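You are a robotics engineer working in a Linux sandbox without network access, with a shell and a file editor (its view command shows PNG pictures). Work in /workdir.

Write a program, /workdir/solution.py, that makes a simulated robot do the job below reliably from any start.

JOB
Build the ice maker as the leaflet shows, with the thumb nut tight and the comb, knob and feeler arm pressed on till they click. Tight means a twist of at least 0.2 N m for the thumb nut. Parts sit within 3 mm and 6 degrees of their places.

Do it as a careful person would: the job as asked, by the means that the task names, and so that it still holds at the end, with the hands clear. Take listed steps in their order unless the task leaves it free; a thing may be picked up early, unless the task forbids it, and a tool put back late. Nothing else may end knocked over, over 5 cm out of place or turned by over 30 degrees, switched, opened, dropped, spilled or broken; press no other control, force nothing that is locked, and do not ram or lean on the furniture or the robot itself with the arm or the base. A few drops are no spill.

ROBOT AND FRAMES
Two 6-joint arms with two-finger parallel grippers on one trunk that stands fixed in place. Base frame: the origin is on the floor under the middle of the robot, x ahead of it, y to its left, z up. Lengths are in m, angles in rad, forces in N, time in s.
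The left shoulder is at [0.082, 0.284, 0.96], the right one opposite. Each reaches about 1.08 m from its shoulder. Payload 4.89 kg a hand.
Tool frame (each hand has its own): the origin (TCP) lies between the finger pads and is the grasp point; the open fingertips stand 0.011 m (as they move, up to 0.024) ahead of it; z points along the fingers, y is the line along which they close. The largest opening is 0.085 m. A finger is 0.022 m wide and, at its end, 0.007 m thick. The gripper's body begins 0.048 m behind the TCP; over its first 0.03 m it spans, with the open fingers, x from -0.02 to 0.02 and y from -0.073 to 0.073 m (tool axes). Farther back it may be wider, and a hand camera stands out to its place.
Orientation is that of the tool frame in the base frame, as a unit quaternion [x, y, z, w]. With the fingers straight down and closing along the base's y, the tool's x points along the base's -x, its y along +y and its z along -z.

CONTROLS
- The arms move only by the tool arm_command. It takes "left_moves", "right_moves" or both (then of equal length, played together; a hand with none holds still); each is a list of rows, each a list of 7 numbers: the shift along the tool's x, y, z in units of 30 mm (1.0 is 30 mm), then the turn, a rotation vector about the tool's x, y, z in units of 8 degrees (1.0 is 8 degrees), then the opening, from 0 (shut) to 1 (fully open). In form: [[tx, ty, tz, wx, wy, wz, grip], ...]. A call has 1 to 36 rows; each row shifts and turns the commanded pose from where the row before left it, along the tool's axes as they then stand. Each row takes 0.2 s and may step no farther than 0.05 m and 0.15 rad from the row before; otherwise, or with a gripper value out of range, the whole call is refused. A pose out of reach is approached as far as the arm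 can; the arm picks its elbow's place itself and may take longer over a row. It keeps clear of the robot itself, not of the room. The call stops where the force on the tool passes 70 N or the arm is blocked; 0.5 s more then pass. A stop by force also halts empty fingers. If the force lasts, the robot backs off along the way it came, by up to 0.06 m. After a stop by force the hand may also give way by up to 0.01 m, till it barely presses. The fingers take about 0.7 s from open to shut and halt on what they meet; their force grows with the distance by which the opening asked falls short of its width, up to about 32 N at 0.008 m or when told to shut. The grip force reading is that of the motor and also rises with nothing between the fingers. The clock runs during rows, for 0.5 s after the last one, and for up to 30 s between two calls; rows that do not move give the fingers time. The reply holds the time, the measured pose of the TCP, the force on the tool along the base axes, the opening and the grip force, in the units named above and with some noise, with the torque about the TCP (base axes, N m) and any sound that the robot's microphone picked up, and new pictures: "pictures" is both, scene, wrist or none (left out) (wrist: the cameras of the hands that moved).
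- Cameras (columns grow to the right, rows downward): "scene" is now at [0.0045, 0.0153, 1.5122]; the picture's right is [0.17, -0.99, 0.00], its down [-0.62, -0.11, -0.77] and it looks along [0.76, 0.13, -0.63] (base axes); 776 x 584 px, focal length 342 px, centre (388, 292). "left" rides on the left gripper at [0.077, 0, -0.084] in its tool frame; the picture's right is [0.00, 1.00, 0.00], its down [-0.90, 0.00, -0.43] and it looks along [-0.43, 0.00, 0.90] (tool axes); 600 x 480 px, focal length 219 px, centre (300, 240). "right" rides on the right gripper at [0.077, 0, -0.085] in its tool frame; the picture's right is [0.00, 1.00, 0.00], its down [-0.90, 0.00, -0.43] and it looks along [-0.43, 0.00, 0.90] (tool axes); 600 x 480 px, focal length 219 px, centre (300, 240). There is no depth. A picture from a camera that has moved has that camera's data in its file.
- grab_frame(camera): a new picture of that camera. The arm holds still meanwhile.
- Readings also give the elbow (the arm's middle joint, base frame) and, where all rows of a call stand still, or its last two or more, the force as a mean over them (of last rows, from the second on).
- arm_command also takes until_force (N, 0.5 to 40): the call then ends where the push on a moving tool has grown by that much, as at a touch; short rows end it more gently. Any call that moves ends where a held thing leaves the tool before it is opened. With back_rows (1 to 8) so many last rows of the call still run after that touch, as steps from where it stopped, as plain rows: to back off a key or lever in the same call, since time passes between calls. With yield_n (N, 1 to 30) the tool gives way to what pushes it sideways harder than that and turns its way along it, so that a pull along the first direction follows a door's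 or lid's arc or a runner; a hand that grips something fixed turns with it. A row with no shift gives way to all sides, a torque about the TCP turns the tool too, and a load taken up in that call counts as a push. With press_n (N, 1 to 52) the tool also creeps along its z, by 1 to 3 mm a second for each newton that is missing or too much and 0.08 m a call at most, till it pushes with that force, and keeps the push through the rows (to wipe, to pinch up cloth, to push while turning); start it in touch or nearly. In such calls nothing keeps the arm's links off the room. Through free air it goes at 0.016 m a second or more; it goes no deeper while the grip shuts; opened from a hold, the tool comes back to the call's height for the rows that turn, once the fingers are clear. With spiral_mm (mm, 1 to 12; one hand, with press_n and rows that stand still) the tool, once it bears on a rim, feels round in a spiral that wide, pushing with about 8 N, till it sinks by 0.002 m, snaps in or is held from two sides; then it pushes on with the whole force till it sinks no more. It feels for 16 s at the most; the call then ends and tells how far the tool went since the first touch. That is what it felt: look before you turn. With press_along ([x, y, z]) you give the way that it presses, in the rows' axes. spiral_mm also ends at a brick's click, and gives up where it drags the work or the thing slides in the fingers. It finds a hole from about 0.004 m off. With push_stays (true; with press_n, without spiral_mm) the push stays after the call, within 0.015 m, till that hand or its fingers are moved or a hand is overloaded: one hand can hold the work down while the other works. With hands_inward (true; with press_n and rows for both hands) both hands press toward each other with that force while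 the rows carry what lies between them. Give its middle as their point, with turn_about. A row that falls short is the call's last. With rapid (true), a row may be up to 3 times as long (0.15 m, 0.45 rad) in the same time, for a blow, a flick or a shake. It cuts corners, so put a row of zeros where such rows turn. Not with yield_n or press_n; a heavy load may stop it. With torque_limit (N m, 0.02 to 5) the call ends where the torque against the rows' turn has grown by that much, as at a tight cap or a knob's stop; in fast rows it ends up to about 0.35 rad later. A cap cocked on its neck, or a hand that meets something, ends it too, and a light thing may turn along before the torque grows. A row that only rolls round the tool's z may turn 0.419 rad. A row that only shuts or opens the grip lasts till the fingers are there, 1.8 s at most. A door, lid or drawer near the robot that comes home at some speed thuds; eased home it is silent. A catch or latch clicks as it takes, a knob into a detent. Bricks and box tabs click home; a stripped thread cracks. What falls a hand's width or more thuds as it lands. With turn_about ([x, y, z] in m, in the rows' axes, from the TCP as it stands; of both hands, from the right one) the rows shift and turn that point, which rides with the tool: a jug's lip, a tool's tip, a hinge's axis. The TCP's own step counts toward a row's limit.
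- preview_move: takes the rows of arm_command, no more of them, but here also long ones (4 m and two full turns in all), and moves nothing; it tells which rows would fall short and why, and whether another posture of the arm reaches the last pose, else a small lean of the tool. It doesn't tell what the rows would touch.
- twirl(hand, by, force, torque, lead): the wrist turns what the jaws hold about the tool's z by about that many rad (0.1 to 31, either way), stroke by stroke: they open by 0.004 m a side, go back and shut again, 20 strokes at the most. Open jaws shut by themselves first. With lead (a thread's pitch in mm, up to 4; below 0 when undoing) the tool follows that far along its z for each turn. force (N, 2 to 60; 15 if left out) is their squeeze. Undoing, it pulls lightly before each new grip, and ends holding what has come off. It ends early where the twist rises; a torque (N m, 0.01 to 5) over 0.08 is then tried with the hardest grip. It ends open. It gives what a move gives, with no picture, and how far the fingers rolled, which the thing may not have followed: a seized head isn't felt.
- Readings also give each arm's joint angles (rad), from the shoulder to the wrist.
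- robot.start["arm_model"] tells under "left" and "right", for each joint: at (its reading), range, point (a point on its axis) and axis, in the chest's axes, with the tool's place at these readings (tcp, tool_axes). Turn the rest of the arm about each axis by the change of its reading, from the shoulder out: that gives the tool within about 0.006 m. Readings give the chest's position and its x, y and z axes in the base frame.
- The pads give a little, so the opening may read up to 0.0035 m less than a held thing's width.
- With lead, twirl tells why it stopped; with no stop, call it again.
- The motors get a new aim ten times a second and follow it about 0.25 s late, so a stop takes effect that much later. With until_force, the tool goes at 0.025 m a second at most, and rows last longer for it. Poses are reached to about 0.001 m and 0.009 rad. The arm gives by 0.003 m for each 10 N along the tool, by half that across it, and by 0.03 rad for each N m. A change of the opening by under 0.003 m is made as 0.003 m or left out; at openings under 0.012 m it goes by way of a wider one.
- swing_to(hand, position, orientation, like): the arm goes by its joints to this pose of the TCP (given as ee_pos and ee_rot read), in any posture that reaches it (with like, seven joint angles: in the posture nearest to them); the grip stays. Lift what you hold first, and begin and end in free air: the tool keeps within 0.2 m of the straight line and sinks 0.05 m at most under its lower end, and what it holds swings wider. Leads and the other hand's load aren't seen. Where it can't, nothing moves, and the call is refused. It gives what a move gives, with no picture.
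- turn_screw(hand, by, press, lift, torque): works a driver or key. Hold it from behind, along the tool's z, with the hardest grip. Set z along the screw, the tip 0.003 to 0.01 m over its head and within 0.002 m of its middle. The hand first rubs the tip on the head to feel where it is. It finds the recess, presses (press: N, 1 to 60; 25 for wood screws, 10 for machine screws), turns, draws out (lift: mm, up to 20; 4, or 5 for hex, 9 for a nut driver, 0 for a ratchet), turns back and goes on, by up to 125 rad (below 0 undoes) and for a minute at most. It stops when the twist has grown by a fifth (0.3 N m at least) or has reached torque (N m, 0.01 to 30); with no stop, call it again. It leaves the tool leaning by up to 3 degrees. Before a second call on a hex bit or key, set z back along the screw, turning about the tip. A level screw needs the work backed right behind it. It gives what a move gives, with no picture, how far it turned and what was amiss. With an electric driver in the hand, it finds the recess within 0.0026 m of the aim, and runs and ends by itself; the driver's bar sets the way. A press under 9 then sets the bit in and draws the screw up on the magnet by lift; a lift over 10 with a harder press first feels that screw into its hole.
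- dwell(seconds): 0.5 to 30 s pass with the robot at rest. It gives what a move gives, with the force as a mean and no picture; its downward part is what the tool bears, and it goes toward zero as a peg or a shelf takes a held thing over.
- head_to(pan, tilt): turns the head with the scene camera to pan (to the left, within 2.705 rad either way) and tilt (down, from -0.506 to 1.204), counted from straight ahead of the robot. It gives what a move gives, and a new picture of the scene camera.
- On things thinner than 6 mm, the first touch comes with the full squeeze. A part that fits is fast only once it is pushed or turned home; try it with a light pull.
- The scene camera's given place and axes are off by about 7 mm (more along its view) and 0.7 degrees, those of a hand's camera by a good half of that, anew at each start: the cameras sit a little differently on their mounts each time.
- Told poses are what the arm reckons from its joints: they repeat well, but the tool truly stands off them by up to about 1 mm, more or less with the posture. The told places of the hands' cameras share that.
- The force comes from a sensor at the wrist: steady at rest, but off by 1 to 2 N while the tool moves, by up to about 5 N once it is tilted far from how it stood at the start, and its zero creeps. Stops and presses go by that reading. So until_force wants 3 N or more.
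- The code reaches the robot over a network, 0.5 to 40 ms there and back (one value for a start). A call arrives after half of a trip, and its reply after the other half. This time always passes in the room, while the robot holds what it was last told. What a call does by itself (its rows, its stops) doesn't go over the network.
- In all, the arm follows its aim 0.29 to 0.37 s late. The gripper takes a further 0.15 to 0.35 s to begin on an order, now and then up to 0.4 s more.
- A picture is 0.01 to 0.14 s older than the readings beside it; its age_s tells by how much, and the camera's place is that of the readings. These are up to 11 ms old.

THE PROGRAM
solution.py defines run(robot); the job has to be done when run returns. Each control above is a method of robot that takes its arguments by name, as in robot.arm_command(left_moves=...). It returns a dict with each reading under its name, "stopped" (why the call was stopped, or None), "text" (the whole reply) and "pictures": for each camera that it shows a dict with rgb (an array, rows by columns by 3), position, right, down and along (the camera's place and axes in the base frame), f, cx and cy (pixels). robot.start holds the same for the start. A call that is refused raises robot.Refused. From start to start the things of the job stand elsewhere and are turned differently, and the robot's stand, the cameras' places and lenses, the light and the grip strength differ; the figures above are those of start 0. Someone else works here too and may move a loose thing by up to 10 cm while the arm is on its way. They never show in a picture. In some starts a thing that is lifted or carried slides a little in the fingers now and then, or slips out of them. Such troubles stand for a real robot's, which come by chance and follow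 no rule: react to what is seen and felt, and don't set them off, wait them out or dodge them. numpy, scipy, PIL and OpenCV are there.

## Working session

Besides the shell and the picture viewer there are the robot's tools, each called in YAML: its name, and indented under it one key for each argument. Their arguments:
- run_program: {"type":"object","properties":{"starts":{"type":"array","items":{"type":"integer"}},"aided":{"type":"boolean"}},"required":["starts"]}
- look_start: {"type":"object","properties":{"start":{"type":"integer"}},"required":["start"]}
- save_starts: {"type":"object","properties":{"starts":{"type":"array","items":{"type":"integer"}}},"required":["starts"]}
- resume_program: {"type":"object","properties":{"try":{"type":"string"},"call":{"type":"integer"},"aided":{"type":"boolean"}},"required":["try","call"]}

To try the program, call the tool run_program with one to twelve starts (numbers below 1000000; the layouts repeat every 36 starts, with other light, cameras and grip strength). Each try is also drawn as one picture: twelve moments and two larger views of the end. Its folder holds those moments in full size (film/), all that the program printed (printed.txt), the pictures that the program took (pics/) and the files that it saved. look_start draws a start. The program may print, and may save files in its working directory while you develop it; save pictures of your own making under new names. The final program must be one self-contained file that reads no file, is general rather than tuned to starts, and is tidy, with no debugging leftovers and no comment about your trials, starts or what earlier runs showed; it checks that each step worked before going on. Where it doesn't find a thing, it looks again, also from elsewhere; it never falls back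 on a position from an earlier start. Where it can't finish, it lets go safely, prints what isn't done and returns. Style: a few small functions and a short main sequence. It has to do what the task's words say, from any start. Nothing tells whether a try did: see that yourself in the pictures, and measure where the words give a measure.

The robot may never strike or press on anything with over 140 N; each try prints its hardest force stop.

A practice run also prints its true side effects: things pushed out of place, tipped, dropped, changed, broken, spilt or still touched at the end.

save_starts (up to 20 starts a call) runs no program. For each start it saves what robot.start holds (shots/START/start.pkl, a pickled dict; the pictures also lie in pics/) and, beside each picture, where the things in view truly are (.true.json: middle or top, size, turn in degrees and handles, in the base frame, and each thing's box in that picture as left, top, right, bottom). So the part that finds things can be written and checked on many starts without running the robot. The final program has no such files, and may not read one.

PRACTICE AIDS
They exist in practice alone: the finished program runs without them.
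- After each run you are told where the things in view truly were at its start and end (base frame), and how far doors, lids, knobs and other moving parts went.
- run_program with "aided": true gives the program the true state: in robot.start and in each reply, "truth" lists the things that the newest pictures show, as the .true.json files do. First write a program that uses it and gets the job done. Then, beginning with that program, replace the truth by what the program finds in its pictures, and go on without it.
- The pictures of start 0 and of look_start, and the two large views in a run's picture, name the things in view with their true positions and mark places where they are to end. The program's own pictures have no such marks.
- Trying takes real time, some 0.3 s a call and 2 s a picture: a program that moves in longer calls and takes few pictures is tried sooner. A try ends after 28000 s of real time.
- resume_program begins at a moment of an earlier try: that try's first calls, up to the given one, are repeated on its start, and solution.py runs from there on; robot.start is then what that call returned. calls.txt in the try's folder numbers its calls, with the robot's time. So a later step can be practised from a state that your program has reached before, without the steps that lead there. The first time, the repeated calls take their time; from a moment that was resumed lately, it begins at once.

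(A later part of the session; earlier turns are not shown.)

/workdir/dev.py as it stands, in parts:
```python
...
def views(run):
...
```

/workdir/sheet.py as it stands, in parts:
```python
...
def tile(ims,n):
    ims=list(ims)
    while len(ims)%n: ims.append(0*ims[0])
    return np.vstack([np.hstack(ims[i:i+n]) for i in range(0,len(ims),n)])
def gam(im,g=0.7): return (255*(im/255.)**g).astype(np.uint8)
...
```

```bash
cd /workdir && grep -v '^    [lr] \|^  view' runs/011_start0/log.txt | cut -c1-260
```

```text
mold 0.73 [785.46 134.66 884.98  -0.12  -0.14 -90.05]
ejector rake 0.57 [722.51 374.84 884.8   -0.06   0.   158.3 ]
fill cup 0.81 [638.01  31.49 885.01  -0.15   0.07 102.16]
stripper comb 0.75 [ 711.96  558.47  884.75    0.3    -0.23 -128.9 ]
thermostat 0.42 [841.17 332.67 884.63   0.04  -0.08  44.34]
drive module 0.68 [858.06 -93.92 885.38  -0.14  -0.01  20.57]
head cover 0.93 [ 782.11 -269.98  885.47    0.07   -0.16  -65.98]
thumb nut 0.65 [ 659.56 -106.67  885.23    0.     -0.01  -10.14]
size knob 0.87 [760.45 -59.58 885.04   0.02  -0.01 -23.59]
feeler arm 0.81 [660.62 104.34 884.56  -0.05  -0.08 -91.68]
===== ejector rake 14
local 0.5254306853752363 [ 0.64  0.28  0.38 -0.04  0.    0.  ]
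close 0.6647988875090142 [ 0.65  0.2   0.61 -0.13  0.03  0.02] [721.82 374.89 885.41  -0.13  -0.17 158.33]
width 12.200000000000001 12
held 0.78 [ 0.05 -0.15 -0.34  0.03 -0.1   0.1 ] mold 0.77 [ 0.16 -0.61  0.13 -0.12  0.02 -0.  ] [784.84 134.5  885.11  -0.2   -0.02 -90.05]
held 0.78 [-0.02 -0.04  0.01 -0.13  0.04 -0.06] mold 0.8 [-0.23 -0.09 -0.13 -0.18  0.1  -0.  ] [784.75 134.73 884.98  -0.26   0.2  -90.06]
seat [-0.38 -0.18  1.    0.04  0.01 -0.23]
placed ejector rake 0.709166887532527 [-0.26  0.16 34.25  0.06 -0.02 -0.07]
===== fill cup 41
local 0.7903443652630281 [-0.34  0.09  0.26  0.   -0.07 -0.2 ]
close 0.7552622954786211 [-0.3   0.23  0.2  -0.   -0.01 -0.13] [637.84  31.15 885.22  -0.14   0.06 102.03]
width 38.0 38
held 0.7 [-0.23 -0.03 -0.5   0.26 -0.02 -0.08] mold 0.85 [ 0.16 -0.25  0.2  -0.04 -0.04  0.01] [784.94 134.58 885.44  -0.06   0.04 -90.11]
held 0.75 [ 0.12 -0.05  0.05  0.02 -0.06 -0.04] mold 0.85 [-0.25 -0.21 -0.23 -0.08  0.07  0.05] [784.73 134.83 885.21  -0.06   0.15 -90.06]
seat [ 0.29 -0.2   1.27  0.15 -0.24 -0.21]
placed fill cup 0.8180325916589672 [-101.45    0.59   19.78    1.03   -0.27   -0.57]
===== stripper comb 66
local 0.8843074527314277 [ 0.55 -0.65  0.79 -0.34 -0.11 -0.13]
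close 0.873270544575905 [ 0.74 -0.69  0.68 -0.45 -0.32 -0.15] [ 710.95  558.33  885.43   -0.31    0.11 -129.05]
width 49.8 49.2
held 0.86 [ 0.5   0.12 -1.42  2.46 -0.19 -0.23] mold 0.76 [-0.02  0.3  -0.08  0.01 -0.06 -0.14] [785.07 134.52 885.07  -0.16   0.15 -90.14]
held 0.88 [ 0.06  0.1  -0.05  0.34  0.12  0.01] mold 0.75 [-0.01 -0.06  0.04 -0.02 -0.13 -0.07] [785.01 134.53 885.11  -0.27   0.06 -90.21]
seat [-0.03 -0.15  2.1  -0.41  0.03  0.21]
press 10 [ 0.07 -0.05  1.9  -0.41  0.03  0.21] False
press 20 [ 0.07  0.02  1.66 -0.3   0.03  0.21] False
press 30 [ 0.06  0.09 -1.19  0.16  0.03  0.21] False
placed stripper comb 0.9261637777350341 [  0.04 -36.49  29.    -1.35   0.05   0.13]
===== thermostat 100
local 0.42974686161786435 [-0.43  0.74  0.32 -0.02  0.07 -1.01]
close 0.5541049740853279 [-0.27  0.52  0.19 -0.04  0.05  3.65] [840.62 332.86 884.83  -0.02  -0.06  47.98]
width 15.6 16
held 0.29 [-0.12  0.01 -0.17  0.74  0.45 -0.01] mold 0.72 [-0.25  0.52 -0.32  0.26  0.15  0.09] [785.98 134.69 884.61   0.15   0.   -90.15]
held 0.36 [-0.23  0.17  0.29  0.24  0.19 -0.01] mold 0.72 [ 0.35  0.05  0.44  0.16 -0.12 -0.25] [786.04 134.34 885.04   0.18  -0.21 -90.4 ]
seat [-0.12  0.12  2.31  0.03  0.44 -0.17]
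placed thermostat 0.3623497039329843 [116.63 -36.5   26.67   0.33  -1.89 179.69]
===== drive module 125
local 0.8650877009368438 [ 0.2   0.56  0.03  0.01  0.04 -0.16]
close 0.863873754198182 [ 0.06  0.43  0.75  0.09 -0.   -0.31] [857.96 -93.49 886.13  -0.06   0.01  20.26]
width 36.1 35.6
held 0.75 [ 0.06  0.09 -0.16  0.83 -0.03  0.14] mold 0.79 [-0.11  0.13  1.52 -0.13  0.13 -0.03] [786.29 134.77 885.97   0.03   0.01 -90.27]
held 0.73 [ 0.03 -0.11  0.19  0.05 -0.06  0.06] mold 0.78 [ 0.17  0.02  0.29 -0.06  0.   -0.01] [786.31 134.61 886.25  -0.02   0.05 -90.28]
seat [-0.25  0.52  2.35  0.6  -0.09 -0.08]
placed drive module 0.7758702988647708 [119.01   4.09  27.15   0.38  -0.5   -0.07]
===== head cover 156
local 0.9763094512577203 [-0.11 -0.5   0.65 -0.16  0.07  0.08]
close 0.9291614802067948 [-0.17 -0.57  0.96 -0.1   0.1   0.06] [ 781.51 -270.06  886.43    0.03   -0.01  -65.92]
width 54.0 53.6
held 0.9 [ 0.31  0.39 -0.29  0.16  0.15  0.09] mold 0.83 [-0.1  -0.16  0.16 -0.07  0.06  0.03] [786.2  134.84 886.03   0.12   0.08 -90.3 ]
held 0.9 [ 0.03  0.03 -0.05  0.01  0.01  0.  ] mold 0.82 [-0.02  0.2  -0.28  0.07  0.12 -0.07] [786.4  134.85 885.75   0.28   0.12 -90.37]
seat [-0.52 -0.54  2.95  0.1  -0.11  0.19]
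placed head cover 0.9107624339321058 [115.73  -0.62  26.96  -0.23  -0.58   0.08]
===== thumb nut 182
local 0.8665217217763858 [-0.57 -0.72 -0.28 -0.    0.03  0.15]
close 0.7642623848321668 [-0.51 -0.62 -0.81 -0.01  0.08 -0.  ] [ 658.95 -107.19  884.42    0.01    0.07  -10.14]
width 24.7 24.6
held 0.83 [-0.45 -0.23  0.08 -0.25  1.12 -0.01] mold 0.77 [-0.13 -0.73 -1.08 -0.14 -0.22  0.18] [785.68 134.94 884.84  -0.14   0.04 -90.15]
held 0.83 [-0.48 -0.2   0.4  -0.14  0.57  0.  ] mold 0.79 [ 0.18 -0.33 -0.19 -0.05  0.07  0.01] [785.34 134.76 884.65  -0.13   0.13 -90.14]
seat [-0.42 -0.16  8.76  0.15  0.12 -0.16]
time: 394.8
 , tilt: [0.168, 0.686]
fingers rolled: 18.675
strokes: 7 [   2.84    0.73    7.21    4.07   -0.23 -170.12]
time: 460.5
 , tilt: [0.168, 0.686]
fingers rolled: 15.708
strokes: 6 [   2.71    0.34    4.91    4.27   -0.34 -169.88]
time: 495.8
 , tilt: [0.168, 0.686]
fingers rolled: 3.508
strokes: 4
stopped: the twist at the wrist rose to the torque asked for [  0.59   0.1    4.67   0.2   -0.05 -22.53]
placed thumb nut 0.756957596015065 [115.87  36.91  68.01  -0.64  -1.7   52.26]
===== size knob 210
local 0.8498120503626607 [-0.58 -1.03 -0.09 -0.    0.   18.37]
close 0.7903939180346327 [-0.59 -0.82 -0.26  0.03 -0.01 -0.  ] [759.59 -60.09 884.78   0.05  -0.03 -23.59]
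width 21.7 22.2
held 0.45 [ 0.3   0.74 -1.06 -0.74  0.23 -0.  ] mold 0.8 [-0.15  0.32 -0.4  -0.01 -0.1  -0.04] [786.46 134.06 884.57  -0.11   0.12 -89.86]
held 0.48 [ 0.03 -0.01  0.09 -3.53  0.92  0.  ] mold 0.79 [-0.12  0.4   0.08  0.06  0.13  0.04] [786.86 134.17 884.65   0.04   0.17 -89.82]
seat [-0.21  0.23  2.79 -0.14  0.13  0.26]
press 10 [ 0.07  0.22  2.11  0.16 -0.05 -0.2 ] False
press 20 [ 0.28  1.16  0.73  0.46 -0.25 -0.09] False
press 30 [ 0.57  1.45 -0.46  0.57 -0.28 -0.09] False
placed size knob 0.8129966152463364 [119.83  -7.24  66.     1.69  -0.67  14.88]
===== feeler arm 234
no plan
```

View /workdir/runs/011_start0/film.png

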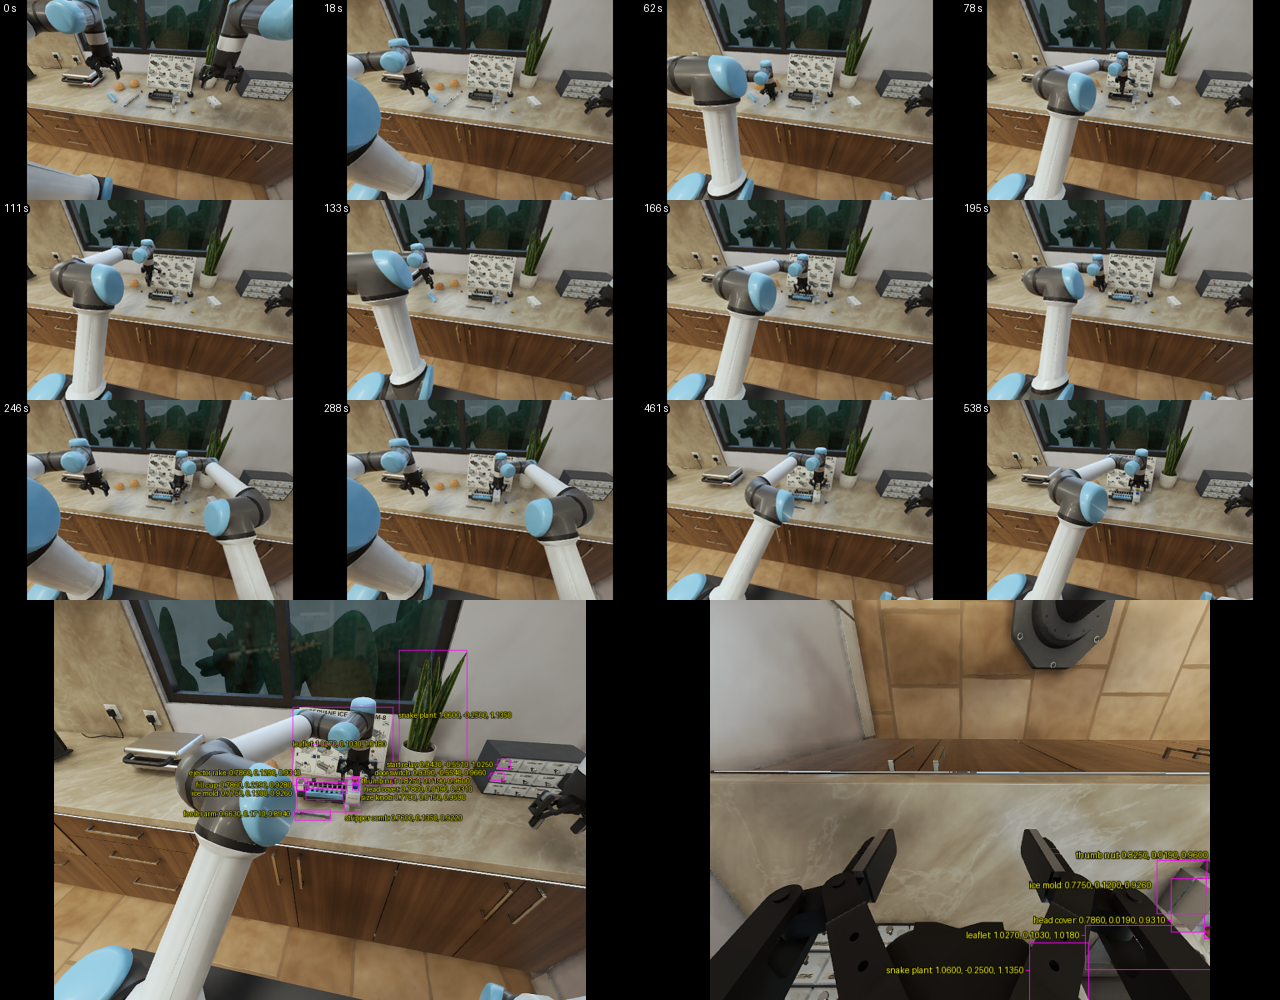

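```bash
cd /workdir && sed -i 's/r\[.stopped.\] or .., extra or .., head)/(r["stopped"] or "")[:60], {k: v for k, v in extra.items() if not k.startswith("stopped")} or "", head)/' src/hooks.py; awk '/===== stripper/,/placed/' runs/011_start0/log.txt | cut -c1-230 | sed 's/stopped in row.*/STOP/' | sed -n '9,60p'; awk '/===== size/,/placed/' runs/011_start0/log.txt | cut -c1-230 | sed 's/stopped in row.*/STOP/'| tail -16; python3 -c "
from dev import *
V=views('011_start0'); print(len(V))
cv2.imwrite('v/a.jpg',tile([gam(V[i].rgb.astype(np.uint8)[::-1,::-1,::-1]) for i in (11,16,21,22,26,27,31,32,36,41,46,47)],3))
"
```

```text
close 0.873270544575905 [ 0.74 -0.69  0.68 -0.45 -0.32 -0.15] [ 710.95  558.33  885.43   -0.31    0.11 -129.05]
    l 137.7 [724.9 546.7 928.3] [ -0.3  -0.1 -38.9] w52.1/0 F [ 0.1 -0.1  0.7] T [0.01, -0.03, 0.0]   
    l 138.6 [724.9 547.7 927.3] [ -0.1  -0.1 -38.9] w52.1/0 F [ 0.3 -0.1  0.7] T [0.01, 0.02, 0.0]   
    l 139.4 [725.1 547.6 928.5] [  0.2  -0.1 -38.9] w52.1/0 F [-0.1  0.  -0.1] T [0.0, -0.04, 0.0]   
    l 140.3 [725.2 546.3 927.5] [ -0.1  -0.1 -39.4] w52.1/0 F [-0.1  0.1  0.3] T [-0.03, -0.05, 0.02]   
    l 141.2 [725.  547.5 928.5] [  0.2  -0.1 -38.9] w52.1/0 F [-0.2 -0.2 -0.1] T [0.03, -0.05, 0.01]   
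    l 142.0 [724.3 547.2 928.7] [  0.2  -0.1 -38.9] w52.1/0 F [-0.1 -0.3  0. ] T [0.05, -0.03, 0.01]   
    l 142.9 [724.8 547.4 928. ] [ -0.1   0.3 -39.3] w52.1/0 F [-0.1  0.1  0.3] T [-0.01, -0.03, 0.0]   
    l 143.7 [724.9 547.4 928.1] [ -0.1   0.3 -39.3] w52.1/0 F [0.1 0.  0.3] T [-0.01, -0.01, -0.01]   
    l 144.6 [725.2 546.4 928.2] [ -0.1  -0.2 -38.8] w52.1/0 F [-0.2  0.2  0.1] T [-0.03, -0.03, 0.0]   
    l 146.1 [724.1 547.  917.9] [ -0.2  -0.2 -39.3] w52.1/0 F [ 0.1 -0.1  0.6] T [0.01, -0.02, 0.01]   
    l 148.9 [723.9 546.9 917.9] [ -0.   -0.1 -39.3] w49.8/32 F [-0.7 -0.4  2.8] T [0.16, -0.1, 0.05]   
width 49.8 49.2
    l 153.3 [ 768.2  135.8 1016.1] [0.2 0.3 0. ] w49.8/32 F [-0.1  0.   0. ] T [0.0, -0.03, 0.01]   
    l 155.1 [ 768.3  134.9 1016. ] [0.2 0.3 0. ] w49.8/32 F [-0.1  0.   0. ] T [-0.01, -0.03, 0.01]   
  view 20
held 0.86 [ 0.5   0.12 -1.42  2.46 -0.19 -0.23] mold 0.76 [-0.02  0.3  -0.08  0.01 -0.06 -0.14] [785.07 134.52 885.07  -0.16   0.15 -90.14]
    l 156.2 [767.8 134.7 959.6] [-0.1  2.4  0. ] w49.8/31 F [-0.1 -0.3  0.3] T [0.04, -0.03, 0.01]   
    l 157.1 [767.8 134.7 959.6] [-0.1  2.4  0. ] w49.8/32 F [-0.1 -0.2  0.5] T [0.02, -0.03, 0.01]   
  view 21
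held 0.88 [ 0.06  0.1  -0.05  0.34  0.12  0.01] mold 0.75 [-0.01 -0.06  0.04 -0.02 -0.13 -0.07] [785.01 134.53 885.11  -0.27   0.06 -90.21]
    l 158.1 [768.2 134.7 956.2] [0.5 3.  0. ] w49.8/32 F [-0.2 -0.4  0.9] T [0.06, -0.06, 0.02]   
    l 158.9 [768.3 133.7 956. ] [-0.1  2.9 -0.5] w49.8/32 F [-0.1  0.1  0.8] T [-0.02, -0.06, 0.01]   
    l 159.8 [766.9 134.5 957.4] [-0.1  2.9 -0.5] w49.8/32 F [ 0.  -0.2  0.3] T [0.03, -0.02, 0.0]   
    l 160.7 [768.3 134.8 957.1] [-0.1  2.9  0. ] w49.8/32 F [-0.4  0.1  0. ] T [-0.02, -0.09, 0.02]   
    l 161.6 [768.1 134.9 956. ] [-0.1  2.9  0. ] w49.8/32 F [-0.3 -0.1  0.1] T [0.02, -0.07, 0.01]   
    l 162.4 [767.2 134.5 956.9] [ 0.4  3.  -0.6] w49.8/32 F [ 0.3 -0.3 -0.1] T [0.05, 0.02, 0.0]   
    l 163.3 [768.1 134.8 957. ] [-0.1  2.9  0. ] w49.8/32 F [-0.3 -0.3 -0.1] T [0.04, -0.06, -0.01]   
    l 165.8 [768.  134.7 947.7] [0.  3.3 0. ] w49.8/32 F [-0.2 -0.3  1.3] T [0.05, -0.06, 0.02] STOP
seat [-0.03 -0.15  2.1  -0.41  0.03  0.21]
    l 168.0 [768.1 134.6 947.5] [0.  3.3 0. ] w49.8/32 F [-1.5  0.  10.2] T [0.08, 0.07, 0.03]   
press 10 [ 0.07 -0.05  1.9  -0.41  0.03  0.21] False
    l 170.3 [768.1 134.6 947.3] [0.  3.2 0. ] w49.8/32 F [-3.   0.4 19.8] T [0.12, 0.14, 0.01]   
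press 20 [ 0.07  0.02  1.66 -0.3   0.03  0.21] False
    l 172.6 [767.9 134.6 944.6] [0.  2.7 0. ] w49.8/32 F [-3.1  1.8 28. ] T [0.12, 0.02, 0.02]  {'heard': 'snap'} 
press 30 [ 0.06  0.09 -1.19  0.16  0.03  0.21] False
    l 174.9 [768.  134.7 944.8] [ 0.   2.5 -0.1] w52.4/0 F [-1.  -0.1  0.7] T [0.02, -0.17, 0.02]   
    l 176.6 [770.4 134.6 993. ] [ 0.   3.  -0.1] w52.4/0 F [-0.4 -0.4  0. ] T [0.04, -0.08, -0.02]   
    l 177.9 [770.4 134.6 993.1] [ 0.   3.  -0.1] w85.1/0 F [-0.4 -0.3  0. ] T [0.04, -0.08, -0.01]   
    l 178.7 [770.4 134.6 993.1] [ 0.   3.  -0.1] w85.1/0 F [-0.3 -0.3 -0.1] T [0.03, -0.06, -0.02]   
  view 22
placed stripper comb 0.9261637777350341 [  0.04 -36.49  29.    -1.35   0.05   0.13]
held 0.48 [ 0.03 -0.01  0.09 -3.53  0.92  0.  ] mold 0.79 [-0.12  0.4   0.08  0.06  0.13  0.04] [786.86 134.17 884.65   0.04   0.17 -89.82]
    l 522.3 [775.9  14.7 988.6] [ 0.4 -4.6  0.3] w21.7/32 F [-0.3  0.1  0.6] T [-0.02, -0.06, -0.03]   
    l 525.0 [776.2  14.8 979.1] [ 0.4 -4.5  0.5] w21.7/32 F [0.  0.2 2.4] T [-0.02, -0.03, -0.03] STOP
seat [-0.21  0.23  2.79 -0.14  0.13  0.26]
    l 527.3 [776.1  14.6 978.4] [ 0.2 -4.8  0. ] w21.7/32 F [-2.6  0.6 10. ] T [0.01, 0.04, -0.02]   
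press 10 [ 0.07  0.22  2.11  0.16 -0.05 -0.2 ] False
    l 529.6 [776.9  14.7 977. ] [ 0.1 -5.2  0.1] w21.7/32 F [-2.3  1.6 19.7] T [-0.02, -0.01, -0.01]  {'heard': 'snap'} 
press 20 [ 0.28  1.16  0.73  0.46 -0.25 -0.09] False
    l 531.8 [777.2  14.5 975.8] [ 0.1 -5.3  0.1] w21.7/32 F [-6.7  2.3 28.3] T [0.07, 0.03, 0.01]   
press 30 [ 0.57  1.45 -0.46  0.57 -0.28 -0.09] False
    l 533.9 [777.2  14.5 975.9] [ 0.  -5.3  0.1] w34.6/0 F [-0.2 -0.3  0.3] T [0.04, -0.06, -0.02]   
    l 535.2 [774.9  14.3 992. ] [ 0.  -4.8  0.1] w34.6/0 F [ 0.1 -0.1 -0.2] T [0.02, -0.03, -0.04]   
    l 536.7 [775.   15.  992.3] [ 0.  -4.8  0.1] w85.1/0 F [-0.2 -0.1 -0.3] T [0.02, -0.07, -0.04]   
    l 537.5 [775.   15.  992.3] [ 0.  -4.8  0.1] w85.1/0 F [ 0.  -0.2 -0.4] T [0.03, -0.04, -0.03]   
  view 47
placed size knob 0.8129966152463364 [119.83  -7.24  66.     1.69  -0.67  14.88]
48
```

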